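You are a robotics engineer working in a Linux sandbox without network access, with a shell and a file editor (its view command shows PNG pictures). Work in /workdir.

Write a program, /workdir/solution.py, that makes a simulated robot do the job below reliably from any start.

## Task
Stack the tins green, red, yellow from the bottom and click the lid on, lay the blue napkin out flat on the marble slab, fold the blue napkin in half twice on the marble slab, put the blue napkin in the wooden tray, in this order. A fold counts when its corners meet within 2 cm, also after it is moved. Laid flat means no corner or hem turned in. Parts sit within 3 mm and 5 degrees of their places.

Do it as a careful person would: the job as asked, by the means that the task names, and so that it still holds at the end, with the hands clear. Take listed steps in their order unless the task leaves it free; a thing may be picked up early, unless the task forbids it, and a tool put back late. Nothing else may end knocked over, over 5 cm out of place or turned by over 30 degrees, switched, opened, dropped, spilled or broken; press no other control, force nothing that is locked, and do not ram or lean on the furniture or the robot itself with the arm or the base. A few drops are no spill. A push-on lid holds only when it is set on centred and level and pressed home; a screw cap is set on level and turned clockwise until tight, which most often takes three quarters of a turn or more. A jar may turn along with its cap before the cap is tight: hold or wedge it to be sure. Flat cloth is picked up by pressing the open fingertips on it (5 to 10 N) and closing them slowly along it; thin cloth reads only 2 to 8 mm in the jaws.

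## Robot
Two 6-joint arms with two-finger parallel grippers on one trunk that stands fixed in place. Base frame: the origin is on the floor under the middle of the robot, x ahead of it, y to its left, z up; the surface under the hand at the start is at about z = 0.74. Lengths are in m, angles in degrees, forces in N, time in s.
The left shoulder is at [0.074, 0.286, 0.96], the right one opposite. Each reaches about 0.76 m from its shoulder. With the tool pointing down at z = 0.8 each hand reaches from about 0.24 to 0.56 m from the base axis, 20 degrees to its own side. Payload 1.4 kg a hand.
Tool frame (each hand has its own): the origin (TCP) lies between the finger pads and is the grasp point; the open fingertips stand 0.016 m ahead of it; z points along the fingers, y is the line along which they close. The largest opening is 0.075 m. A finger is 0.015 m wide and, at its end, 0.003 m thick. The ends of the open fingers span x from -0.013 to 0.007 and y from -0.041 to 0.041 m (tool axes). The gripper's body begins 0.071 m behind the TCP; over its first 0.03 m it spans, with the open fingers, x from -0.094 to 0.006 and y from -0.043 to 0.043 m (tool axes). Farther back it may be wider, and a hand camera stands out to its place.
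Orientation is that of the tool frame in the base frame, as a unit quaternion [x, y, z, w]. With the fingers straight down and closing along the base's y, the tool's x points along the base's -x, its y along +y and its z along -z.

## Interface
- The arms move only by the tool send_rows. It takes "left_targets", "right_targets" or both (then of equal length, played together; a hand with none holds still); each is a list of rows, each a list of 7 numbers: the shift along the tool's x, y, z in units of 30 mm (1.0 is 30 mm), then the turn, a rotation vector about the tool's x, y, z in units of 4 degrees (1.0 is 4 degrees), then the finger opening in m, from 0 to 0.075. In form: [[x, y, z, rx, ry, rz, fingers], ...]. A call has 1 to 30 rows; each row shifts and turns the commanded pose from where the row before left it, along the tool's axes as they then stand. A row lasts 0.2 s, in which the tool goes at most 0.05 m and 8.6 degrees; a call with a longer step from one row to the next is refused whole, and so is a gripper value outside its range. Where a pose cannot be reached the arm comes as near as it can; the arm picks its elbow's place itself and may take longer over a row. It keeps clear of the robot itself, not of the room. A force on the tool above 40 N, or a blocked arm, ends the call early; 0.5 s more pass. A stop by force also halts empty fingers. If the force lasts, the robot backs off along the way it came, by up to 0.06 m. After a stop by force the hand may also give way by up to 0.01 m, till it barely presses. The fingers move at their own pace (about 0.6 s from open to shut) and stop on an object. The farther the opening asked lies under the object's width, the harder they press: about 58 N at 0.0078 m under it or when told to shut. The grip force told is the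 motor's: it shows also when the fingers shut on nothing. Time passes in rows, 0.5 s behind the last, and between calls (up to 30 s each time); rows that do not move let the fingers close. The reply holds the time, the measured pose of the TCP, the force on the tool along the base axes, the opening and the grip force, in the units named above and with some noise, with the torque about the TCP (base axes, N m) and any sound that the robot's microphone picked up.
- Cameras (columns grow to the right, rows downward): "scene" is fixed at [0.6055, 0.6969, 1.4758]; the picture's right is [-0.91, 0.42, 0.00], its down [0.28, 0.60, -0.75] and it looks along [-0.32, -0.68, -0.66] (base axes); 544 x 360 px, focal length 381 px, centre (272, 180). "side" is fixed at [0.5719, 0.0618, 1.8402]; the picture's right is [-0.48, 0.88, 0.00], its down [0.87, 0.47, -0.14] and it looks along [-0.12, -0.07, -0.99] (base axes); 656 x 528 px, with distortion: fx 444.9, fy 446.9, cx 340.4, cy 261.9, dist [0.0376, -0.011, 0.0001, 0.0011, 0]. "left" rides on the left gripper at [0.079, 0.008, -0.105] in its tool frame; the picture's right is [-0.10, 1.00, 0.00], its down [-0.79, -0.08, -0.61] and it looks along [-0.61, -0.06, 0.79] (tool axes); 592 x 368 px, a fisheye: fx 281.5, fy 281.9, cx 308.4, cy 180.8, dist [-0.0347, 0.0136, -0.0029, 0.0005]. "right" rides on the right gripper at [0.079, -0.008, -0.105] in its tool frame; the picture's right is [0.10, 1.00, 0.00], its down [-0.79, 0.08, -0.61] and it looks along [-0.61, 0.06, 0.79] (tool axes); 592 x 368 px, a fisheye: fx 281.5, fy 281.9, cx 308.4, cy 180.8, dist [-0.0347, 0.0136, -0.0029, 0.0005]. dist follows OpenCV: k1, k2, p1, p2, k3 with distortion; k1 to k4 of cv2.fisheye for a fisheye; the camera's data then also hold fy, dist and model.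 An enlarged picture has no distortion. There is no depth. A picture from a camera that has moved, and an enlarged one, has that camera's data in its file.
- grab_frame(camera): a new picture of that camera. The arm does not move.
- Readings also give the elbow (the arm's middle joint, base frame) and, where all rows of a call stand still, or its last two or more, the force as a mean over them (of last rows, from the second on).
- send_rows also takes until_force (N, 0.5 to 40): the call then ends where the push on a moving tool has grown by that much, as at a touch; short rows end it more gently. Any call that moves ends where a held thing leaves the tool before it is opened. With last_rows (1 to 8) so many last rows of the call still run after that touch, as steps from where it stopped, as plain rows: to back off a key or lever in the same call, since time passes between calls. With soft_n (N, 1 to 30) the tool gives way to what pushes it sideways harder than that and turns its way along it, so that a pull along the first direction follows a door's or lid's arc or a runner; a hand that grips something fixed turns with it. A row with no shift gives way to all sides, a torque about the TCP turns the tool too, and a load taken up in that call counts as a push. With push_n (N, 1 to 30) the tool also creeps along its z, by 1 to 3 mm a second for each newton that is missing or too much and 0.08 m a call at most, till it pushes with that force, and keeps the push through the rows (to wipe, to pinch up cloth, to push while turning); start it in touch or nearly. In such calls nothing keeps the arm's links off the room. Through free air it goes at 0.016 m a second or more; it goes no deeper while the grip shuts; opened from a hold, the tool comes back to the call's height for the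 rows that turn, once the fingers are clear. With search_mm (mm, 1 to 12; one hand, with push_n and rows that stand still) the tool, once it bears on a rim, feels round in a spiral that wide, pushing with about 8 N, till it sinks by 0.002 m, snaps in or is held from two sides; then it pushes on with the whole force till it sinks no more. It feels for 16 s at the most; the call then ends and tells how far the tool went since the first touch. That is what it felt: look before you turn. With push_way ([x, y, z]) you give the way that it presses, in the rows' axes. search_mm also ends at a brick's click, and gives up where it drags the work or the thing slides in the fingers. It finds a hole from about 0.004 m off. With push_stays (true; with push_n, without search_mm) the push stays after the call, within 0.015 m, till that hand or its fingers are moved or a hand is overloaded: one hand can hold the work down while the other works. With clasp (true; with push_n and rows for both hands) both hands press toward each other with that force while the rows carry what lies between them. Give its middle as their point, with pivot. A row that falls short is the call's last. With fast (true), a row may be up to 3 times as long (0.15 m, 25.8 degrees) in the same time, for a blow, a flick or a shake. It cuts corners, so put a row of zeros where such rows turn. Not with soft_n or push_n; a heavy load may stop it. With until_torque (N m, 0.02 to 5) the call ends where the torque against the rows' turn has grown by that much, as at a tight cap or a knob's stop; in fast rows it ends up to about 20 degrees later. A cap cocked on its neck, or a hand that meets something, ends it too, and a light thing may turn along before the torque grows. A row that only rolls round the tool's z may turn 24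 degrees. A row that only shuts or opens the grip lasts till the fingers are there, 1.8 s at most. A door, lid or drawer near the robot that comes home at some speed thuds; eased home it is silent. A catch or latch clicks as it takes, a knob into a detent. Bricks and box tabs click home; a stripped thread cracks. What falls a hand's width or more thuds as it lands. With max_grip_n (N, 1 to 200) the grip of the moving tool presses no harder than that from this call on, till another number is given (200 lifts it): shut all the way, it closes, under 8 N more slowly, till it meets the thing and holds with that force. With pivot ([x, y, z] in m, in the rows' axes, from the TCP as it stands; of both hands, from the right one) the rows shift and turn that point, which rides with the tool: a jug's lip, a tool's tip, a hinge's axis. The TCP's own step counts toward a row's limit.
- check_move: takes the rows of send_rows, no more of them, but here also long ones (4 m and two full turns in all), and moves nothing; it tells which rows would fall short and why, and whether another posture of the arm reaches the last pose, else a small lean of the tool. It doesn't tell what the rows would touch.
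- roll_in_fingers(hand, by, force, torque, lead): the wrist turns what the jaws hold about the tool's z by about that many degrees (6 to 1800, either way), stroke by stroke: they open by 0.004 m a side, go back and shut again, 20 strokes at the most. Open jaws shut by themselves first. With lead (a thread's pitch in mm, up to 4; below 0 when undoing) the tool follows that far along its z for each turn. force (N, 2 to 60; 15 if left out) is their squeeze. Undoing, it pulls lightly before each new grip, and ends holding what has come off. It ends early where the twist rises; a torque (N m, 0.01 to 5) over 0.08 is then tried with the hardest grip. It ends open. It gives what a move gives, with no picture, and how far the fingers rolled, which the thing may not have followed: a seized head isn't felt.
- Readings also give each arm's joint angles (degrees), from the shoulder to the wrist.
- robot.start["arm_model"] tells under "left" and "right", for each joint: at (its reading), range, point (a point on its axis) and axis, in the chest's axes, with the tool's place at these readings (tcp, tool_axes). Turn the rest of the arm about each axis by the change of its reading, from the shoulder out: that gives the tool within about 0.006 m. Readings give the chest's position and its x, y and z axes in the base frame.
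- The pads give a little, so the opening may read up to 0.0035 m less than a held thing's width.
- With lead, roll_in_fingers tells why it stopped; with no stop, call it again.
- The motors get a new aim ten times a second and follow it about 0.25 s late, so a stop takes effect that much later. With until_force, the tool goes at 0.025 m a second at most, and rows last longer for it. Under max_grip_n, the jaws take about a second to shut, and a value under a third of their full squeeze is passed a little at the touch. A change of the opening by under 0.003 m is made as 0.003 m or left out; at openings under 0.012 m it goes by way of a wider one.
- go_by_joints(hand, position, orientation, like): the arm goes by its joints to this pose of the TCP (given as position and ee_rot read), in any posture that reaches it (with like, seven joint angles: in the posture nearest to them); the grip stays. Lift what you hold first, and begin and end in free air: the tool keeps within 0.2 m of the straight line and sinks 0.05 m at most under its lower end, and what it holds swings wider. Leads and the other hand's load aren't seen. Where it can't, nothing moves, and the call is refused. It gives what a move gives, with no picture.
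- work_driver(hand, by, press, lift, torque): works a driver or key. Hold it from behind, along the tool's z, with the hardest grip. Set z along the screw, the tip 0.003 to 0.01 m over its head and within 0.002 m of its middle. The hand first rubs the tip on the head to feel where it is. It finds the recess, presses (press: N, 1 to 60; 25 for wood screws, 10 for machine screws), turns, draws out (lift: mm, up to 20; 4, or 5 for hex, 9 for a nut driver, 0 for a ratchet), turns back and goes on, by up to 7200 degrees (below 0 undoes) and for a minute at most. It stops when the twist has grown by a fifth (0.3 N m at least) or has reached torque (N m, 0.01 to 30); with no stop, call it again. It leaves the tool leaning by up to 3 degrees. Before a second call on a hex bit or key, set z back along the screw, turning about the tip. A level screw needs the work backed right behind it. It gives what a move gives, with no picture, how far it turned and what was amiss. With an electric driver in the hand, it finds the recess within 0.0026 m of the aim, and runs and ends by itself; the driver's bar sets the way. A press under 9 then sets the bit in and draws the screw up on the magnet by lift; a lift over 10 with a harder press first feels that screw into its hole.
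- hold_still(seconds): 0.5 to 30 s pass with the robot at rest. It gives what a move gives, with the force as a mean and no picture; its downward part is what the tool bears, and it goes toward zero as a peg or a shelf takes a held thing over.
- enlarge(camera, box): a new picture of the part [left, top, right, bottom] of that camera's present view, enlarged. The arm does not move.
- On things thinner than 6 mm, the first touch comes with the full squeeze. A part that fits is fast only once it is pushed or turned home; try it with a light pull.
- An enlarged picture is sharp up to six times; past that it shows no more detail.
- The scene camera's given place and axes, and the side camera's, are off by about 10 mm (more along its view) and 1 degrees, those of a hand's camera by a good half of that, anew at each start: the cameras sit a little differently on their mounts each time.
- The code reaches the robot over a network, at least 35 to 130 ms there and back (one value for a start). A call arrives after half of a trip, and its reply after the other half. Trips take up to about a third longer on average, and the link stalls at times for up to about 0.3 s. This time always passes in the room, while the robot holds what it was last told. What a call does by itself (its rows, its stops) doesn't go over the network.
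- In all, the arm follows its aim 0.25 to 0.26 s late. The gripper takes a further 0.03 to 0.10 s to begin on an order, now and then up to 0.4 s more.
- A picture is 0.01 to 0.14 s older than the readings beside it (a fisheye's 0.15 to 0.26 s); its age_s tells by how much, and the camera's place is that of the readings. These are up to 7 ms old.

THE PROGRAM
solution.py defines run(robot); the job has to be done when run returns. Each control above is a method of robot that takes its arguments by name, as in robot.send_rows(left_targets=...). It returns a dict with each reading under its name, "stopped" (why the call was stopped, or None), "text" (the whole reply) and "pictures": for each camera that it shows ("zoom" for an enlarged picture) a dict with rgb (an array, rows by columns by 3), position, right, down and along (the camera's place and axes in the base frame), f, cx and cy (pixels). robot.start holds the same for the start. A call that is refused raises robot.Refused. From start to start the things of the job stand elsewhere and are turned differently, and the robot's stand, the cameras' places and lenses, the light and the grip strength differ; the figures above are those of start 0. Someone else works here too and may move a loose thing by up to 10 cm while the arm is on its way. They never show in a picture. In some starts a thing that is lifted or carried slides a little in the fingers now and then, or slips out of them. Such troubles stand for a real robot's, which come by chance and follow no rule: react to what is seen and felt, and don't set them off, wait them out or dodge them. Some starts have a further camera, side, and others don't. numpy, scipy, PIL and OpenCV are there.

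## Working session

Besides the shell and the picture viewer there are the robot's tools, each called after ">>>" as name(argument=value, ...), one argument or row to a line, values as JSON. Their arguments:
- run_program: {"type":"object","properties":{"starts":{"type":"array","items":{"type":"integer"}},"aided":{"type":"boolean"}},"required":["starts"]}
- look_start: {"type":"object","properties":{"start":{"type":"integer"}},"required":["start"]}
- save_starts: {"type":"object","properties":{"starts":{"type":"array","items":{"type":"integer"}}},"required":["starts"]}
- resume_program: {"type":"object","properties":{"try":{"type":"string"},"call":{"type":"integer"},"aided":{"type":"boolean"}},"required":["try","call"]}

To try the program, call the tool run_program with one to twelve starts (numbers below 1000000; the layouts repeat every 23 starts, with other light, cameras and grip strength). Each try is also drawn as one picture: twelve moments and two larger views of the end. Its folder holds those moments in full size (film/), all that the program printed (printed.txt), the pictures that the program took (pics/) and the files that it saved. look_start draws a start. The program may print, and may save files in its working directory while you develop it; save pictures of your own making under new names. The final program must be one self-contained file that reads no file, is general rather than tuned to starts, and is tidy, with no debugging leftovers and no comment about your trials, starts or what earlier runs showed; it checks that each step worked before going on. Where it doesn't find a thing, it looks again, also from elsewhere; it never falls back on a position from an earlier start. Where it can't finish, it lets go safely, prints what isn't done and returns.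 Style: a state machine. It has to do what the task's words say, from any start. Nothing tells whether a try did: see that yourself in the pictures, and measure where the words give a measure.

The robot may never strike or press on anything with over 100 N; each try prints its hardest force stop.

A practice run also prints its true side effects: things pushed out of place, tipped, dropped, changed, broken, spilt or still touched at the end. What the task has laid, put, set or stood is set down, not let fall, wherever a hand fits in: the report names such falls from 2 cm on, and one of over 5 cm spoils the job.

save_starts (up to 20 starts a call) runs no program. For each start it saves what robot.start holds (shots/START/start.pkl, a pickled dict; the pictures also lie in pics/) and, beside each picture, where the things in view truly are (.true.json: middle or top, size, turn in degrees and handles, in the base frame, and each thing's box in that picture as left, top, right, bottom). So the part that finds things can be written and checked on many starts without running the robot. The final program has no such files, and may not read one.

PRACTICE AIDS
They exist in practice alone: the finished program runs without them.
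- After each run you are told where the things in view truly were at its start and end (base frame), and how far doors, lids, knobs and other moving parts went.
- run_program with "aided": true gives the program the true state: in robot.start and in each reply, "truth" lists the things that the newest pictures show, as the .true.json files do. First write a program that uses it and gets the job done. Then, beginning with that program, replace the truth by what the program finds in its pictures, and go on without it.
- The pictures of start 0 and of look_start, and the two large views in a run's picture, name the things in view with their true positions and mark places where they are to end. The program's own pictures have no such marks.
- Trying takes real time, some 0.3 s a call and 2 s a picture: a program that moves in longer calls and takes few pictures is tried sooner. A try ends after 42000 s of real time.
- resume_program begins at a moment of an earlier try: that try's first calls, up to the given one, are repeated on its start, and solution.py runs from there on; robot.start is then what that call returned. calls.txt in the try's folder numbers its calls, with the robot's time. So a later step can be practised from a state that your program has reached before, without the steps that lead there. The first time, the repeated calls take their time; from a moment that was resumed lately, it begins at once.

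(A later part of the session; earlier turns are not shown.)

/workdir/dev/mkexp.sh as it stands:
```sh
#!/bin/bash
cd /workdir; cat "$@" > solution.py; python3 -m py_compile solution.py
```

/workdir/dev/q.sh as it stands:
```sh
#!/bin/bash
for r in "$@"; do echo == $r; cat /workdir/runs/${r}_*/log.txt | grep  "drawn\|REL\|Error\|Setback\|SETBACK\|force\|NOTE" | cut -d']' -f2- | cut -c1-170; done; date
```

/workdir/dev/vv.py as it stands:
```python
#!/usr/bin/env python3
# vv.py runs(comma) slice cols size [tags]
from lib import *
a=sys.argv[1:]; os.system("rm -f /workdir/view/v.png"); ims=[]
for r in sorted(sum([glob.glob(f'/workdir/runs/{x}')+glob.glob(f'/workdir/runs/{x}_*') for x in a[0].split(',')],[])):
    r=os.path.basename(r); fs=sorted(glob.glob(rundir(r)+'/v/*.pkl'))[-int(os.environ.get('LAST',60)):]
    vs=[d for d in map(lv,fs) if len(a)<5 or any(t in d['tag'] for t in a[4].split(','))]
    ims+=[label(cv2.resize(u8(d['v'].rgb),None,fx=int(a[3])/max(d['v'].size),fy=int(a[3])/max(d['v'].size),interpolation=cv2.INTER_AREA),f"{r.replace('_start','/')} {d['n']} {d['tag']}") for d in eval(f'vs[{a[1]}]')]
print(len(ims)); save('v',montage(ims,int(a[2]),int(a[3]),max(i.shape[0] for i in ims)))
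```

>>> resume_program(
  try="163_start15",
  call=343,
  aided=true,
)

```text
start 15: the program ran to its end; ended at 537 s after 39 calls; force stops 0; side effects: none; picture: runs/167_start15/film.png
truly, at the start (base frame, m): green tiffin tin middle [0.295, 0.54, 0.763], turned -90.0 degrees; red tiffin tin middle [0.307, 0.056, 0.763], turned -113.0 degrees; yellow tiffin tin middle [0.277, 0.66, 0.763], turned 119.0 degrees; tiffin lid middle [0.272, -0.083, 0.754], turned 131.0 degrees; blue napkin middle [0.556, 0.024, 0.76], its own corners [[0.559, 0.053, 0.741], [0.631, -0.002, 0.742], [0.59, 0.061, 0.778], [0.464, 0.024, 0.741]], 21% lying open; marble slab top [0.41, 0.29, 0.75], turned -90.0 degrees; lunch tray top [0.468, 0.6, 0.745], turned -89.0 degrees; wooden tray middle [0.468, 0.6, 0.751], turned -89.0 degrees
truly, at the end (base frame, m): green tiffin tin middle [0.295, 0.54, 0.763], turned -90.0 degrees; red tiffin tin middle [0.295, 0.541, 0.803], turned -43.0 degrees; yellow tiffin tin middle [0.295, 0.542, 0.843], turned 121.0 degrees; tiffin lid middle [0.295, 0.542, 0.874], turned -148.0 degrees; blue napkin middle [0.344, 0.252, 0.755], its own corners [[0.419, 0.318, 0.751], [0.424, 0.313, 0.751], [0.42, 0.296, 0.761], [0.414, 0.272, 0.755]], 23% lying open; marble slab top [0.41, 0.29, 0.75], turned -90.0 degrees; lunch tray top [0.468, 0.6, 0.745], turned -89.0 degrees; wooden tray middle [0.468, 0.6, 0.751], turned -89.0 degrees
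```

```bash
cd /workdir/dev && ./q.sh 167;  grep shut ../runs/167*/log.txt; python vv.py 167 0:99 5 330
```

```text
== 167
 NOTE [5, -1, 6] [ 0.4 -1.   2.6]
 NOTE [0, 1, 0] [ 0.2 -0.2  0.7]
 NOTE [6, 0, 8] [-2.4 -2.7  2. ]
 NOTE [6, -1, 5] [ 3.   1.4 -1.4]
 NOTE in hand [[-6, 107, 261], [-12, 105, 258], [-2, -1, -13], [0, -1, -13]]
   drawn [('left', 1.8, [16, 0, 4], 'yaw -74 z [ 0.19 -0.26 -0.95]')]
 NOTE 11.929142935145737 ['yaw -16 z [ 0.27 -0.4  -0.88]', 'yaw -3 z [ 0.12  0.77 -0.63]']
 REL hang [[-5, 4, 1], [0, 0, 1], [3, -229, 148], [1, -228, 147]] max3 276 max2 233 ref [424, 311] top 148
 NOTE 22.121399644837012 ['yaw 61 z [ 0.25 -0.29 -0.92]', 'yaw -2 z [ 0.4   0.56 -0.72]']
 REL hover [[-4, 6, 1], [0, 0, 1], [-21, -76, 88], [-22, -76, 87]] max3 121 max2 84 ref [426, 305] top 88
 REL down [[-4, 5, 0], [0, 0, 1], [-23, -26, 33], [-24, -26, 33]] max3 49 max2 37 ref [425, 314] top 33
 REL released [[-5, 5, 1], [0, 0, 1], [-4, -17, 11], [-10, -41, 5]] max3 46 max2 46 ref [425, 315] top 32
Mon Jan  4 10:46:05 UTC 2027
[357 500s 31r]   shut [1.8]
10
```

View /workdir/view/v.png

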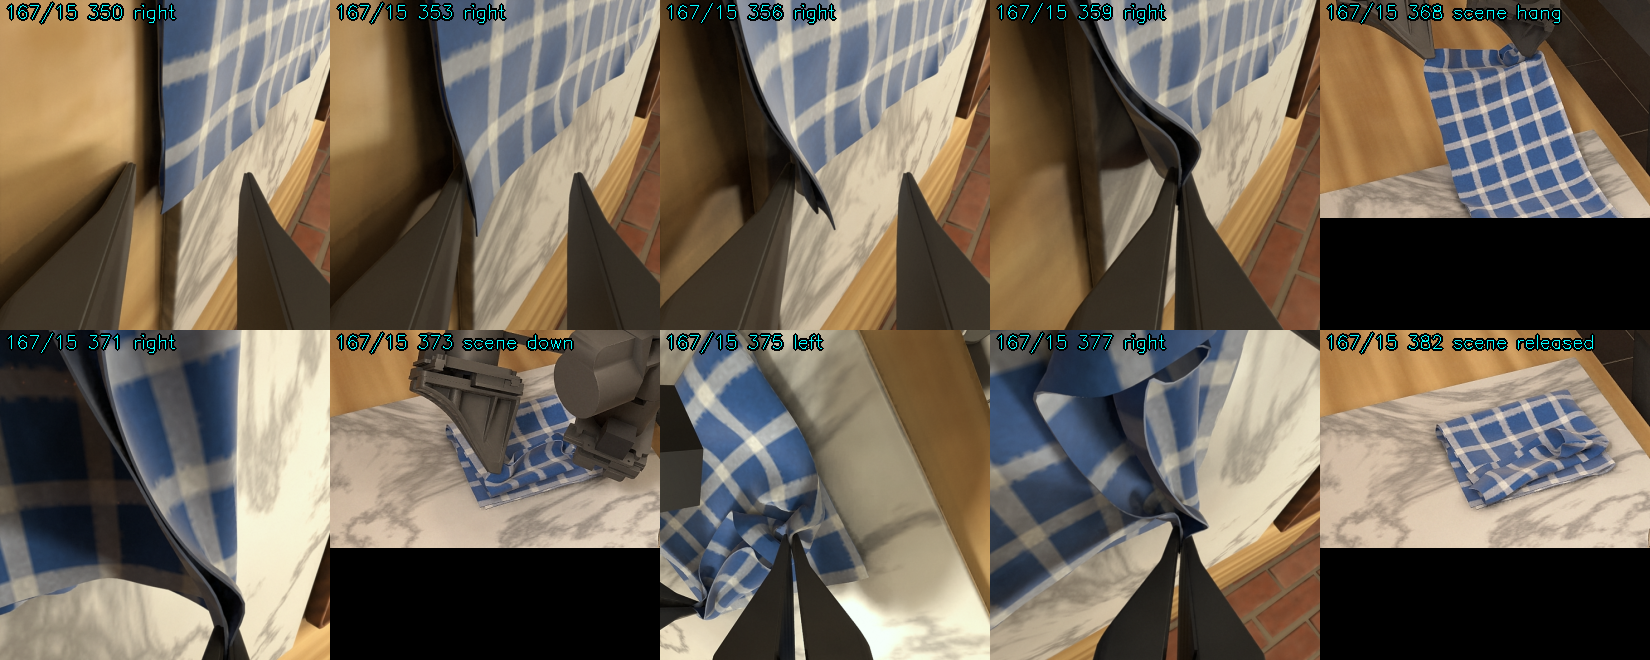

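```bash
cd /workdir && wc -l src/*.py exp/*.py dev/*.py | tail -80 && cat dev/x.sh
```

```text
    24 exp/d6.py
     9 exp/d7.py
    22 exp/d8.py
    25 exp/e1.py
     5 exp/f1.py
    24 exp/f2.py
     4 exp/f3.py
     8 exp/f4.py
    12 exp/f5.py
     1 exp/film.py
     1 exp/full.py
     2 exp/g.py
    17 exp/g1.py
    24 exp/g2.py
     8 exp/g3.py
     3 exp/g4.py
   149 exp/geom0.py
    26 exp/h.py
    20 exp/i.py
    33 exp/ident.py
    17 exp/j.py
    24 exp/k.py
   104 exp/lib0.py
    24 exp/loop.py
    40 exp/loop1.py
    25 exp/p.py
    19 exp/probe.py
    21 exp/s1.py
    18 exp/s2.py
    27 exp/t1.py
    37 exp/two.py
    78 exp/view0.py
     8 exp/w1.py
    16 dev/cal1.py
    27 dev/cal2.py
    15 dev/cal5.py
    76 dev/clothhooks.py
    46 dev/dry.py
    24 dev/dry2.py
    16 dev/dry3.py
    20 dev/dry4.py
     9 dev/ed.py
    29 dev/ff.py
    40 dev/hooks.py
    19 dev/id2.py
    32 dev/jobhooks.py
    28 dev/lib.py
     7 dev/m.py
    19 dev/mont.py
    29 dev/n.py
    25 dev/naps.py
    23 dev/r.py
    19 dev/rem.py
    14 dev/seq.py
    15 dev/show.py
    13 dev/summ.py
    15 dev/t.py
    23 dev/t_cloth.py
    11 dev/t_cyc.py
    19 dev/t_f1.py
    22 dev/t_f1b.py
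    13 dev/t_f1c.py
    15 dev/t_f2.py
    15 dev/t_f2b.py
    27 dev/t_f2c.py
    19 dev/t_f2d.py
    20 dev/t_fit.py
    24 dev/t_fold.py
    23 dev/t_kin.py
    19 dev/t_lane.py
    26 dev/t_relief.py
     6 dev/t_sc.py
    22 dev/t_tins.py
    11 dev/t_tips.py
    17 dev/t_tray.py
     7 dev/v.py
     5 dev/v1.py
    11 dev/v2.py
     9 dev/vv.py
  4375 total
#!/bin/bash
cd /workdir; dev/mkexp.sh src/*.py dev/hooks.py dev/jobhooks.py dev/clothhooks.py "$@"
```

```bash
cd /workdir && cat src/e_cloth.py
```

```text
# ---------------------------------------------------------------- handling cloth

@dataclass
class Bite:
    """A pinch at the cloth's edge: the point on the edge, the direction into the cloth, and how much that direction matters."""
    edge: np.ndarray
    inward: np.ndarray
    keenness: float = 3.0
    depth: float = 0.028
    dip: float = np.radians(2)
    later: callable = lambda poses, yaws: 0

    @classmethod
    def astride(cls, point, across, width, keenness=30.0):
        """A pinch with both fingertips on the cloth, which raises a ridge through a point."""
        return cls(point - (width / 2 - 0.01) * across, across, keenness, width - 0.01, 0.0)

    @property
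    def width(self):
        return self.depth + 0.01

    @property
    def middle(self):
        return self.edge + (self.depth - self.width / 2) * self.inward


def drape(start, end, curve=1.25):
    """Points from a high start to a low end along which hanging cloth is laid out without slack."""
    heights = np.linspace(1, 0, 7)[:, None]
    return end + level(start - end) * heights ** curve + (start - end) * UP * heights


class ClothHands:
    """Pinching cloth up, carrying it and letting it go, with one hand or both."""

    def __init__(self, rig):
        self.rig = rig
        self.holders, self.misses = [], 0

    # ------------------------------------------------------------ planning

    def pinch_options(self, arm, bite, other_balls):
        """The cheapest hand poses for a bite, the outer fingertip a little the lower, and their costs."""
        rolls, tilts = np.radians(combinations(np.arange(-112.5, 113, 7.5), np.arange(-42, 46, 6)))
        yaws = arm.outward(bite.middle) + rolls + wrap(bearing(bite.inward) - arm.outward(bite.middle), np.radians(7.5))
        fingertips = bite.middle + np.array([-1, 1])[:, None, None] * bite.width / 2 * heading(yaws + np.pi / 2)
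        surfaces = self.rig.on_surface(np.concatenate([fingertips + offset for offset in ring(0, 0.012, 4)]))[..., 2]
        lowest_edge = np.clip(0.05 * tilts, -0.008, 0.006)[:, None] * AHEAD
        middles = at_height(fingertips.mean(0), surfaces.max(0) + bite.width / 2 * np.sin(bite.dip))
        poses = hand_pose(middles, yaws, tilts) @ pose(np.eye(3), -lowest_edge)
        poses[:, :3, :3] = turn(bite.dip * np.cross(bite.inward, UP)) @ poses[:, :3, :3]
        askew = wrap(yaws + np.pi / 2 - bearing(bite.inward), np.pi)
        costs = (sum(self.rig.strain(arm, shifted(poses, lift * UP), 0.04, other_balls=other_balls) for lift in (0, 0.035))
                 + bite.keenness * askew ** 2 + bite.later(poses, yaws) + tilts ** 2 + 0.02 * rolls ** 2 + 200 * np.ptp(surfaces, axis=0))
        cheapest = np.argsort(costs)[:100]
        return poses[cheapest], costs[cheapest]

    def plan_pinches(self, bites):
        """A pose for each hand's bite, and their cost."""
        other_balls = NO_ARM if len(bites) == 2 else None
        poses, costs = zip(*(self.pinch_options(arm, bite, other_balls) for arm, bite in bites.items()))
        total = costs[0]
        if len(bites) == 2:
            first, second = (arm.balls(arm.solve(options)[0], 0.04) for arm, options in zip(bites, poses))
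            apart = arms_apart(first[:, None], second)
            total = costs[0][:, None] + costs[1] + np.where(apart > 0.012, np.maximum(1 - apart / 0.04, 0), np.inf)
        picks = np.unravel_index(total.argmin(), total.shape)
        return {arm: options[pick] for arm, options, pick in zip(bites, poses, picks)}, total.min()

    @staticmethod
    def overturn(arm, goal, twist):
        """The cost of pinching so that the wrist is overturned once it has made a twist on its way to a goal."""
        return lambda poses, yaws: 3 * np.maximum(np.abs(yaws + twist - arm.outward(goal)) - 1.85, 0) ** 2

    def stiff_carry(self, arm, way, turned):
        """The cost of pinching so that the hand, once turned, cannot keep its attitude along a way."""
        return lambda poses, yaws: 3 * np.minimum(self.rig.strain(arm, pose(turned @ poses[:, :3, :3], way[:, None]), 0.025, (), NO_ARM), 2).mean(0)

    def nearest_route(self, arm, start, wishes, other_balls=None, rigour=5):
        """Hand poses at the wished places; where reach and room demand it they lean about the held edge, or else wring it."""
        steps = np.array([-75, -58, -42, -28, -16, -7, 0, 7, 16, 28, 42, 58, 75])
        rolls, slants, leans = np.radians(combinations(steps[1:-1], steps, np.arange(-78, 79, 13)))
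        closing = wishes[:, None, :3, 1]
        turns = yawed(rolls) @ turn(leans[:, None] * unit(np.cross(UP, closing))) @ turn(slants[:, None] * closing)
        options = pose(turns @ wishes[:, None, :3, :3], wishes[:, None, :3, 3])
        late = 8 * np.linspace(0, 1, len(wishes))[:, None] ** 8
        costs = (0.5 + late) * leans ** 2 + (rigour + late) * (rolls ** 2 + slants ** 2) + 100 * (arm.chain.solve(options)[1] < 0)
        kept = np.arange(len(wishes))[:, None], np.argsort(costs)[:, :600]
        costs = costs[kept] + 3 * self.rig.strain(arm, options[kept], 0.025, other_balls=other_balls)
        return self.rig.cheapest_route(arm, options[kept], costs, start)

    def plan_carry(self, starts, ways, twist, lean, rigour):
        """Routes through each hand's points, and their cost; the hands turn by twist and end leaning into the last leg."""
        ways = {arm: np.array([starts[arm][:3, 3], *way]) for arm, way in ways.items()}
        legs = np.diff(list(ways.values()), axis=1)
        counts = np.ceil(norm(legs).max(0) / 0.044).astype(int)
        shares = np.linspace(0, 1, counts.sum() + 1)[1:]
        lean_axis = np.cross(UP, unit(level(legs[:, -1].sum(0))))
        turns = turn(lean * shares[:, None] ** 2 * lean_axis) @ yawed(twist * np.minimum(2 * shares, 1))
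        wishes = {arm: pose(turns @ starts[arm][:3, :3],
                            np.concatenate([np.linspace(a, b, n + 1)[1:] for a, b, n in zip(way, way[1:], counts)]))
                  for arm, way in ways.items()}
        plans = []
        for order in itertools.permutations(ways):
            routes, total, balls = {}, 0.0, None if len(ways) == 1 else NO_ARM
            for arm in order:
                routes[arm], cost = self.nearest_route(arm, starts[arm], wishes[arm], balls, rigour)
                total, balls = total + cost, arm.balls(arm.solve(routes[arm])[0], 0.025)[:, None]
            plans.append((routes, total / len(shares)))
        return min(plans, key=lambda plan: plan[1])

    # ------------------------------------------------------------ doing

    @staticmethod
    def holds_cloth(arm):
        return 0.0008 < arm.opening < 0.02

    def check_hold(self, arms):
        if not all(map(self.holds_cloth, arms)):
            raise Setback("the napkin slipped from the fingers")

    def touch(self, bites, force):
        """Presses each hand's fingertips on the cloth at its bite."""
        rig = self.rig
        for other in map(rig.other, reversed(bites)):
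            if other not in self.holders:
                rig.rest(other)
        poses, cost = self.plan_pinches(bites)
        if np.isinf(cost):
            raise Setback("the napkin cannot be reached there")
        for arm, target in poses.items():
            rig.travel(arm, shifted(target, 0.035 * UP - 0.025 * target[:3, 2]), bites[arm].width)
        over = {arm: shifted(target, 0.007 * UP) for arm, target in poses.items()}
        rig.follow({arm: [shifted(target, 0.025 * UP), target] for arm, target in over.items()}, 0.015)
        rig.settle(over, 0.0012, 3)
        rig.press(dict.fromkeys(bites, -force * UP), 2, 0.006)

    def pinch(self, bites):
        """Shuts the fingertips slowly along the cloth, the inner ones staying put; after a miss they press harder."""
        rig = self.rig
        self.touch(bites, 6 + 2 * (self.misses % 3))
        self.holders += bites
        rig.press({arm: 1.5 * bite.inward for arm, bite in bites.items()}, 1)
        shut = np.r_[np.linspace(0, 0.65, 7)[1:], 1]
        try:
            rig.send({arm: arm.shifted_aims(shut[:, None] * bite.width / 2 * bite.inward) for arm, bite in bites.items()},
                     {arm: (1 - shut) * bite.width for arm, bite in bites.items()})
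        except Setback:
            rig.set_jaws(dict.fromkeys(bites, 0.0))
        self.misses = 0 if all(map(self.holds_cloth, bites)) else self.misses + 1
        if self.misses:
            self.release(bites)
            raise Setback("the cloth did not come up between the fingers")

    def gather(self, bites, force, lift=0.0):
        """Raises a ridge between the fingertips and shuts them on it, lifted by so much; a ridge that bunches is spread again."""
        rig = self.rig
        self.touch(bites, force)
        pressed = {arm: [arm.aim] * 5 for arm in bites}
        openings = {arm: bite.width * np.linspace(1, 0.3, 6) for arm, bite in bites.items()}
        self.holders += bites
        rig.send(pressed, {arm: openings[arm][1:] for arm in bites})
        if lift:
            rig.send({arm: [arm.solve(shifted(arm.pose, lift * UP))[0]] * 2 for arm in bites})
        rig.set_jaws(dict.fromkeys(bites, 0.0))
        if not all(self.holds_cloth(arm) and arm.opening < JAM for arm in bites):
            self.holders = []
            rig.set_jaws({arm: openings[arm][-1] for arm in bites})
            rig.send(pressed, {arm: openings[arm][-2::-1] for arm in bites})
            self.withdraw(bites)
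            raise Setback("the cloth did not come up in a clean ridge")

    def sweep(self, arm, spot, outward):
        """Pins the cloth at a spot with one fingertip while the other, a little higher, brushes outward over it."""
        bite = Bite(spot, -outward, 10.0, 0.004, np.radians(-2))
        openings = np.linspace(bite.width, JAW_OPEN, 10)[1:]
        self.touch({arm: bite}, 4)
        self.rig.send({arm: arm.shifted_aims(0.6 * (openings - bite.width)[:, None] * outward)}, {arm: openings})
        self.withdraw([arm])

    def carry(self, ways, twist=0.0, lean=0.0, pace=0.03, rigour=5):
        """Takes the holding hands through their points, pausing at the top."""
        routes, cost = self.plan_carry({arm: arm.pose for arm in ways}, ways, twist, lean, rigour)
        if np.isinf(cost):
            raise Setback("no free way for the napkin")
        heights = np.mean(list(routes.values()), axis=0)[:, 2, 3]
        stops = sorted({0, 1 + heights.argmax(), len(heights)})
        for first, last in zip(stops, stops[1:]):
            self.rig.follow({arm: route[first:last] for arm, route in routes.items()}, pace)
            self.check_hold(ways)

    def release(self, arms):
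        """Opens the jaws and draws the fingers out backwards."""
        rig, arms = self.rig, list(arms)
        self.holders = [arm for arm in self.holders if arm not in arms]
        rig.set_jaws(dict.fromkeys(arms, 0.025))
        self.withdraw(arms)

    def withdraw(self, arms):
        steps = np.array([[0, 0.002], [0.012, 0.002], [0.024, 0.002], [0.035, 0.004], [0.04, 0.015], [0.04, 0.035]])
        self.rig.follow({arm: self.nearest_route(arm, arm.pose, shifted(arm.pose, steps @ [-arm.pose[:3, 2], UP]))[0]
                         for arm in arms}, 0.014)

    def plan_slide(self, arm, start, goal, twist, facing, leads):
        """The cost of sliding cloth with an arm, that arm, and its hand's poses."""
        rig, best_lead = self.rig, leads[0]
        yaws, tilts, leads = combinations(facing + np.radians(np.arange(0, 360, 15)), np.radians(np.arange(-40, 41, 10)), leads)
        shares = np.linspace(0, 1, int(max(norm(goal - start) / 0.014, abs(twist) / 0.08)) + 4)[:, None]
        chords = shares * np.sinc(shares * twist / 2 / np.pi) / np.sinc(twist / 2 / np.pi)
        middles = start + chords[..., None] * (yawed((shares - 1) * twist / 2) @ (goal - start))
        tips = middles + leads[:, None] * heading(facing + shares * twist)
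        floor = rig.on_surface(goal)[2]
        poses = hand_pose(at_height(tips, floor + 0.006), yaws + shares * twist, tilts)
        stations = poses[np.linspace(0, len(poses) - 1, 5).astype(int)]
        costs = (sum(rig.strain(arm, shifted(stations, lift * UP), JAW_OPEN, (), NO_ARM).sum(0) for lift in (0, 0.035))
                 + 2 * wrap(yaws - facing, np.pi) ** 2 + tilts ** 2 + 30 * np.abs(leads - best_lead)
                 + 10 * (rig.on_surface(tips + ring(0, 0.015, 4)[:, None, None])[..., 2] != floor).any(1).mean(0))
        return costs.min(), arm, poses[:, costs.argmin()]

    def slide(self, start, goal, twist, facing, leads, force=6):
        """Moves flat cloth like a sheet, its middle from start to goal, under open fingertips that face a bearing.

        They press at one of the leads ahead of its middle, the first if they can.
        """
        rig = self.rig
        cost, arm, poses = min((self.plan_slide(arm, start, goal, twist, facing, leads) for arm in rig.arms), key=lambda plan: plan[0])
        if np.isinf(cost):
            raise Setback("the napkin cannot be slid there")
        rig.rest(rig.other(arm))
        rig.travel(arm, shifted(poses[0], 0.035 * UP))
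        rig.go(arm, poses[0], 0.015)
        rig.settle({arm: poses[0]}, 0.0015, 2)
        rig.press({arm: -force * UP}, 3)
        angles, touched = arm.solve(poses)[0], arm.tip
        track = angles + arm.chain.torques(angles, poses[:, :3, 3], -force * UP) / JOINT_STIFFNESS
        rig.send({arm: track[1:] - track[0] + arm.aim})
        lag = level(poses[-1, :3, 3] - poses[0, :3, 3] + touched - arm.tip)
        rig.swing({arm: arm.aim + arm.solve(shifted(poses[-1], lag))[0] - angles[-1]}, 0.012)
        rig.swing({arm: arm.solve(shifted(arm.pose, 0.002 * UP))[0]}, 0.015)
        rig.go(arm, shifted(poses[-1], 0.035 * UP), 0.015)
```

```bash
cd /workdir && cat src/e_napkin.py
```

```text
def within_reach(middle, sides, reach):
    """Draws a point between the hands towards the robot till neither hand is farther than reach from its arm's foot."""
    limits = [arm.chain.foot[0] + np.sqrt(reach ** 2 - (middle + side - arm.chain.foot)[1] ** 2) for arm, side in sides.items()]
    return np.r_[min(middle[0], *limits), middle[1:]]


class Napkin:
    """The napkin: how it lies, and how it is spread, folded and put away."""

    def __init__(self, rig):
        self.rig, self.hands = rig, ClothHands(rig)
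        self.cloth, self.swatches = None, []

    @property
    def bench(self):
        """The near middle of the place, in reach of both arms, where the napkin is spread."""
        x, y, z = self.rig.slab.centre
        return np.array([max(x - 0.13, 0.29), y - 0.12, z])

    def lane(self):
        """Where the middle of the doubled napkin belongs: easy to lay out and to fold again."""
        x, y, z = self.rig.slab.centre
        return np.array([np.clip(0.385, x - 0.09, x + 0.02), y, z])

    # ------------------------------------------------------------ looking

    def ground(self, centre, reach):
        plan = Plan(centre, reach, 0.001)
        plan.points = self.rig.on_surface(plan.points)
        return plan

    def observe(self, centre, radius=0.21):
        """Looks with a free hand till all of the napkin has been seen, but for the end that the right hand may hold."""
        rig, holders, views = self.rig, self.hands.holders, []
        arm = rig.left if holders else rig.nearer(centre)
        if not holders:
            rig.rest(rig.other(arm))
        hidden = disc(centre, radius)
        while len(hidden) > 3 and len(views) < 4:
            views.append(rig.go_look(arm, rig.on_surface(np.r_[hidden, ring(centre, radius)])))
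            for top, width in (post for name, post in rig.posts.items() if name == "lid"):
                views[-1].cover(np.r_[ring(top, width + 0.004), ring(rig.on_surface(top), width + 0.004)])
            self.cloth = Cloth(self.ground(centre, 0.3), views)
            centre, hidden = self.cloth.centre, self.cloth.hidden
            if holders:
                hidden = hidden[hidden[:, 1] > self.cloth.outline[:, 1].max() - 0.15]

    def search(self):
        """Finds the napkin where it was last seen, or else round the slab."""
        slab = self.rig.slab.centre
        zones = [slab + [0.1, -0.32, 0], slab, self.bench + 0.2 * AHEAD, slab + [0.1, 0.3, 0], slab + [0, -0.55, 0]]
        for zone in zones if self.cloth is None else [self.cloth.centre, *zones]:
            with contextlib.suppress(Setback):
                return self.observe(zone)
        raise Setback("the napkin is nowhere in sight")

    def locate_tray(self):
        """Finds the tray where it was last seen, or else round the slab."""
        rig = self.rig
        zones = [rig.slab.centre + [x, y, 0] for x, y in ((0.1, 0.32), (0.2, 0.3), (0, 0.36), (0.1, -0.32))]
        for zone in zones if rig.tray is None else [rig.tray.centre, *zones]:
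            zone = at_height(zone, rig.table + TRAY_HEIGHT)
            for _ in range(2):
                view = rig.go_look(rig.nearer(zone), disc(zone, 0.19))
                score, tray = find_tray(view, zone)
                if score > 0.55 and view.shows(tray.outline(4)).mean() > 0.8:
                    rig.tray = tray
                    return
                zone = tray.centre if score > 0.3 else zone
        raise Setback("the wooden tray is not in sight")

    def shows_near_hem(self):
        right, left = self.cloth.near_hem()
        return 0.26 < norm(left - right) < 0.335 and self.cloth.share > 0.45

    def has_shape(self, depth, width, slack):
        """Whether the napkin is a rectangle of these measures, with no hem or corner in by more than a slack."""
        corners = self.cloth.corners
        sides = np.roll(corners, -1, 0) - corners
        border = (corners + np.linspace(0, 1, 12)[:, None, None] * sides).reshape(-1, 3)
        lacks = [depth, width] * 2 - norm(sides)
        return lacks.min() > -0.03 and max(lacks.max(), self.cloth.gaps(border).max()) < slack

    def is_nearly_flat(self):
        return self.cloth.share > 0.85 and self.has_shape(NAPKIN_SIDE, NAPKIN_SIDE, 0.07)

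    def is_flat(self):
        return self.has_shape(0.307, 0.307, 0.011) and self.cloth.share > 0.995

    def is_halved(self):
        return self.has_shape(0.154, 0.311, 0.025)

    def lies_at(self, place):
        """Whether the napkin is wholly on the slab, and about at a place."""
        return self.rig.slab.beyond(self.cloth.outline).max() < 0.004 and norm(level(self.cloth.centre - place)) < 0.05

    def is_quartered(self):
        return self.has_shape(0.154, 0.154, 0.025)

    def is_folded(self):
        return self.is_halved() or self.is_quartered()

    def is_in_tray(self):
        return self.rig.tray.beyond(self.cloth.outline).max() < 0

    # ------------------------------------------------------------ spreading

    def best_bite(self, arm, costs, keenness):
        """The bite at the point of the outline where these costs and those of the pinch are least."""
        cloth = self.cloth
        costs = costs + 30 * np.maximum(arm.distance(cloth.outline) - 0.6, 0)
        options = [(costs[i], Bite(cloth.outline[i], cloth.inward[i], keenness)) for i in np.argsort(costs)[:80:4]]
        return min(options, key=lambda option: option[0] + self.hands.plan_pinches({arm: option[1]})[1])[1]

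    def corner_bite(self, arm):
        """A bite on a hem beside what looks most like a free corner."""
        cloth = self.cloth
        merits = 3 * cloth.cornerness + 8 * norm(cloth.outline - cloth.centre)
        tips = merits == ndimage.maximum_filter1d(merits, 21, mode="wrap")
        merits = merits[tips] + self.rig.random.normal(0, 0.3, tips.sum())
        costs = (50 * np.abs(cdist(cloth.outline, cloth.outline[tips]) - 0.03) - merits).min(1)
        return self.best_bite(arm, costs - cloth.hemness, 0.7)

    def take_corner(self, arm):
        """Takes hold near a corner; of a folded napkin it takes the top layer alone, so that the folds fall open."""
        if self.is_folded():
            corner, legs = self.cloth.corners[1], legs_of(self.cloth.corners)[1]
            point = corner + self.rig.random.uniform(0.036, 0.044) * legs.sum(0)
            self.hands.gather({arm: Bite.astride(point, legs[0], 0.042, 3.0)}, 6, 0.009)
        else:
            self.hands.pinch({arm: self.corner_bite(arm)})

    def is_in_reach(self):
        return self.rig.right.distance(self.cloth.corners[1] if self.is_folded() else self.cloth.outline).min() < 0.62

    def fetch(self):
        """Brings the napkin into the right arm's reach."""
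        arm = self.rig.left
        self.rig.rest(self.rig.right)
        self.take_corner(arm)
        self.hands.carry({arm: [arm.tip + 0.15 * UP, self.rig.slab.centre + 0.36 * UP, self.bench + [0.08, 0, 0.04]]})
        self.hands.release([arm])

    def draw_out(self):
        """Lets the napkin hang from the right hand and drags it out to the right, so that a corner trails."""
        rig, arm, slab = self.rig, self.rig.right, self.rig.slab.centre
        start = np.array([self.bench[0] + 0.06, min(slab[1] + 0.13, 0.19), slab[2] + 0.42])
        end = rig.on_surface(start - 0.52 * LEFT) + 0.03 * UP
        rig.rest(rig.left)
        self.take_corner(arm)
        self.hands.carry({arm: [arm.tip + 0.15 * UP, at_height((arm.tip + start) / 2, start[2] - 0.01), *drape(start, end)]})
        self.observe(end + 0.31 * LEFT, 0.15)

    def stretch(self):
        """Takes a hem well up from the trailing corner with the left hand and lays the napkin away, folded askew."""
        rig, cloth = self.rig, self.cloth
        spokes = norm(cloth.outline - cloth.outline[norm(cloth.outline - rig.right.tip).argmax()])
        self.hands.pinch({rig.left: self.best_bite(rig.left, 25 * np.abs(spokes - 0.13) - 1.5 * cloth.hemness, 1.0)})
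        span = norm(rig.left.tip - rig.right.tip) + 0.02
        sides = {rig.left: span / 2 * LEFT, rig.right: -span / 2 * LEFT}
        end = within_reach(self.bench + 0.28 * AHEAD + 0.04 * UP, sides, 0.7)
        way = drape(self.bench + 0.27 * UP, end)
        self.hands.carry({arm: [arm.tip + 0.12 * UP, *way + side] for arm, side in sides.items()})
        self.hands.release(sides)
        self.observe(end + [-0.1, 0.04, 0], 0.23)

    def put_down(self):
        """Lowers whatever the hands still hold onto the bench and lets go."""
        hands = self.hands
        hands.holders = [arm for arm in hands.holders if hands.holds_cloth(arm)]
        if hands.holders:
            try:
                middle = np.mean([arm.tip for arm in hands.holders], axis=0)
                if middle[2] > self.bench[2] + 0.07:
                    for arm in set(self.rig.arms) - set(hands.holders):
                        self.rig.rest(arm)
                    hands.carry({arm: [arm.tip - middle + self.bench + [0.12, 0, 0.04]] for arm in hands.holders})
            finally:
                hands.release(hands.holders)

    # ------------------------------------------------------------ laying flat

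    def take_near_hem(self, goal):
        """Pinches the near hem with both hands; returns their offsets from its middle once it runs across, and the twist to that."""
        rig = self.rig
        right, left = self.cloth.near_hem()
        along = unit(level(left - right))
        inward, twist = np.cross(along, UP), np.pi / 2 - bearing(along)
        plans = []
        for insets in itertools.product((0.038, 0.052, 0.066), repeat=2):
            bites = {rig.left: Bite(left - insets[0] * along, inward), rig.right: Bite(right + insets[1] * along, inward)}
            sides = {arm: (bite.edge - (left + right) / 2) @ along * LEFT for arm, bite in bites.items()}
            for arm, side in sides.items():
                bites[arm].later = self.hands.overturn(arm, goal + side, twist)
            plans.append((self.hands.plan_pinches(bites)[1] + 20 * sum(insets), bites, sides))
        _, bites, sides = min(plans, key=lambda plan: plan[0])
        self.hands.pinch(bites)
        return sides, twist

    def lay_flat(self):
        """Lets the napkin hang by its near hem beyond the slab and draws it out towards the robot."""
        slab = self.rig.slab.centre
        end = slab - (NAPKIN_SIDE / 2 - 0.03) * AHEAD + 0.028 * UP
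        taut = (NAPKIN_SIDE + 0.015) / norm(np.subtract(*self.cloth.near_hem()))
        sides, twist = self.take_near_hem(end)
        top = within_reach(slab + 0.26 * AHEAD + 0.31 * UP, sides, 0.74)
        way = np.array([top, *drape(top - 0.05 * UP, end + 0.03 * AHEAD), end])
        self.hands.carry({arm: [arm.tip + 0.14 * UP, *way + taut * side] for arm, side in sides.items()}, twist, 0.9, 0.04)
        self.hands.release(sides)
        self.observe(slab, 0.23)

    def slide_to(self, place, square, force=6):
        """Slides the napkin to a place and sets its sides along those of a square."""
        near_right, far_right, far_left, near_left = self.cloth.corners
        middle = self.cloth.corners.mean(0)
        twist = wrap(square.yaw - bearing(far_right + far_left - near_right - near_left), np.pi / 2)
        self.hands.slide(middle, place, twist, bearing(place - middle), np.array([0.02, 0, 0.05, -0.05]) * self.cloth.share, force)
        self.observe(place, norm(far_left - middle) + 0.015)

    def worst_flaw(self):
        """Where the napkin falls shortest of its square: that spot of the outline, the side's outward direction, and by how much."""
        cloth = self.cloth
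        sides = np.roll(cloth.box, -1, 0) - cloth.box
        border = cloth.box[:, None] + np.linspace(0.02, 0.98, 25)[:, None] * sides[:, None]
        gaps = cloth.gaps(border.reshape(-1, 3)).reshape(4, -1) + np.maximum(0.305 - np.roll(norm(sides), 1), 0)[:, None]
        side = (gaps.max(1) + 2 * gaps.mean(1) + self.rig.random.normal([0, 0.002, -0.004, 0], 0.002)).argmax()
        spot = cloth.outline[norm(cloth.outline - border[side, gaps[side].argmax()]).argmin()]
        return spot, unit(np.cross(sides[side], UP)), gaps[side].max()

    def scrape(self):
        """Slides the worst side off a free edge of the slab and back, so that the edge turns out what is tucked under."""
        slab, (_, side, gap) = self.rig.slab, self.worst_flaw()
        outward = max(slab.outward([0, 2, 3]), key=lambda way: way @ (side + 0.3 * AHEAD))
        twist = wrap(bearing(outward) - bearing(side))
        beyond = slab.centre + min(0.065 + max(1.7 * gap, 0.04), 0.17) * outward - 0.025 * abs(twist) * LEFT
        self.hands.slide(self.cloth.corners.mean(0), beyond, twist, bearing(side), [0, 0.05, -0.05, 0.1, -0.1])
        self.hands.slide(beyond, slab.centre, 0.0, bearing(slab.centre - beyond), [0.1, 0.05, 0, -0.05, -0.1])
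        self.observe(slab.centre, 0.23)

    def sweep(self):
        """Brushes outward over the worst flaw, to turn out what lies folded on top."""
        spot, _, gap = self.worst_flaw()
        inward = unit(self.cloth.inward[norm(self.cloth.outline - spot) < 0.015].sum(0))
        self.hands.sweep(self.rig.nearer(spot), spot + min(gap + 0.025, 0.055) * inward, -inward)
        self.observe(self.cloth.centre, 0.23)

    # ------------------------------------------------------------ folding

    def find_corner(self, swatch, index):
        """Looks down on one of the outline's corners; returns where the top layer has the corner that a swatch shows."""
        rig, corners = self.rig, self.cloth.corners
        guess, legs = corners[index] + 0.006 * UP, legs_of(corners)[index]
        arm = rig.nearer(guess)
        rig.rest(rig.other(arm))
        view = rig.go_look(arm, disc(guess + 0.02 * legs.sum(0), 0.08))
        found, fit = swatch.find([view], guess + 0.005 * legs.sum(0), legs, 15, 0)
        return at_height(found if fit > 0.5 else guess, corners[index, 2])

    def fold_once(self):
        """Lifts the napkin by its middle line and lays the hanging halves out together; returns by how much their corners miss."""
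        rig, hands, corners = self.rig, self.hands, self.cloth.corners
        self.swatches = [Swatch(self.cloth.views, *corner) for corner in zip(corners, legs_of(corners))]
        middle, along = corners.mean(0), unit(corners[2:].sum(0) - corners[:2].sum(0))
        sides = {rig.left: 0.139 * LEFT, rig.right: -0.139 * LEFT}
        top = self.lane + [0.19, 0, 0.16]
        rise = np.array([at_height(0.6 * middle + 0.4 * top, top[2] - 0.01), top])
        descent = np.r_[drape(top - 0.02 * UP, self.lane + [-0.06 + PP['drag1'], 0, 0.015], 1.1), [self.lane + [-0.06, 0, 0.013]]]
        hands.gather({arm: Bite.astride(middle + 0.97 * side[1] * along, np.cross(along, UP), PP['w1']) for arm, side in sides.items()}, 7)
        hands.carry({arm: [arm.tip + 0.05 * UP, *rise + side] for arm, side in sides.items()}, np.pi / 2 - bearing(along))
        hands.carry({arm: descent + side for arm, side in sides.items()}, 0.0, PP['lean1'])
        hands.release(sides)
        self.observe(self.lane, 0.2)
        return max(norm(self.find_corner(self.swatches[index], index) - self.cloth.corners[index]) for index in (1, 2))

    def fold_twice(self):
        """Does the same to the doubled napkin with one hand, whose wide pinch takes up both layers."""
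        rig, hands, corners = self.rig, self.hands, self.cloth.corners
        middle, along = corners.mean(0), unit(corners[2:].sum(0) - corners[:2].sum(0))
        twist, top = np.pi / 2 - bearing(along), self.lane + [0, -0.14, 0.16]
        rise = [middle + 0.05 * UP, at_height(0.6 * middle + 0.4 * top, top[2] - 0.01), top]
        descent = drape(top - 0.02 * UP, self.lane + [0, 0.09, 0.02], 1.1)
        arm = rig.nearer(self.lane + 0.13 * LEFT)
        hands.gather({arm: Bite.astride(middle + PP['off2'] * np.cross(along, UP), along, JAW_OPEN)}, PP['f2'], PP['lift2'])
        hands.carry({arm: rise}, twist, rigour=100)
        hands.carry({arm: descent}, 0.0, 0.7, rigour=100)
        hands.release([arm])
        self.observe(self.lane + 0.04 * LEFT, 0.13)
        return norm(self.find_corner(self.swatches[2], 1) - self.cloth.corners[1])

    # ------------------------------------------------------------ putting away

    @property
    def trayward(self):
        """The direction along the tray's sides that leads from the slab into it."""
        return max(self.rig.tray.outward(np.arange(4)), key=lambda out: out @ (self.rig.tray.centre - self.rig.slab.centre))

    def line_up(self):
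        """Slides the packet to where the slab lies straight before the tray."""
        slab, tray = self.rig.slab, self.rig.tray
        place = tray.centre - (self.trayward @ (tray.centre - slab.centre) - 0.06) * self.trayward
        self.slide_to(slab.centre + np.clip(level(place - slab.centre), -0.11, 0.11), tray, 10)

    def put_away(self):
        """Pinches the packet across its last fold and draws it over the rim, that fold first."""
        rig, tray = self.rig, self.rig.tray
        arm, corners, onward = rig.nearer(tray.centre), self.cloth.corners, self.trayward
        edge = max((corners + np.roll(corners, 1, 0)) / 2, key=lambda middle: middle @ onward)
        spoke = edge - corners.mean(0)
        twist = wrap(bearing(onward) - bearing(spoke))
        end = at_height(tray.centre + (norm(spoke) - 0.008) * onward, rig.table + TRAY_FLOOR + 0.01)
        way = end + np.array([[-0.26, 0.025], [-0.2, 0.045], [-0.14, 0.055], [-0.09, 0.05], [-0.045, 0.035], [0, 0]]) @ [onward, UP]
        way = way[(way - edge) @ onward >= min((end - edge) @ onward, 0)]
        bite = Bite(edge, -unit(spoke), 20.0, 0.022 + 0.003 * (self.hands.misses % 3), np.radians(8),
                    self.hands.stiff_carry(arm, way, yawed(twist)))
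        self.hands.pinch({arm: bite})
        self.hands.carry({arm: [arm.tip + 0.02 * UP + 0.01 * onward, *way]}, twist, 0.0, 0.015, 100)
        self.hands.release([arm])
        self.observe(tray.centre, 0.16)
```

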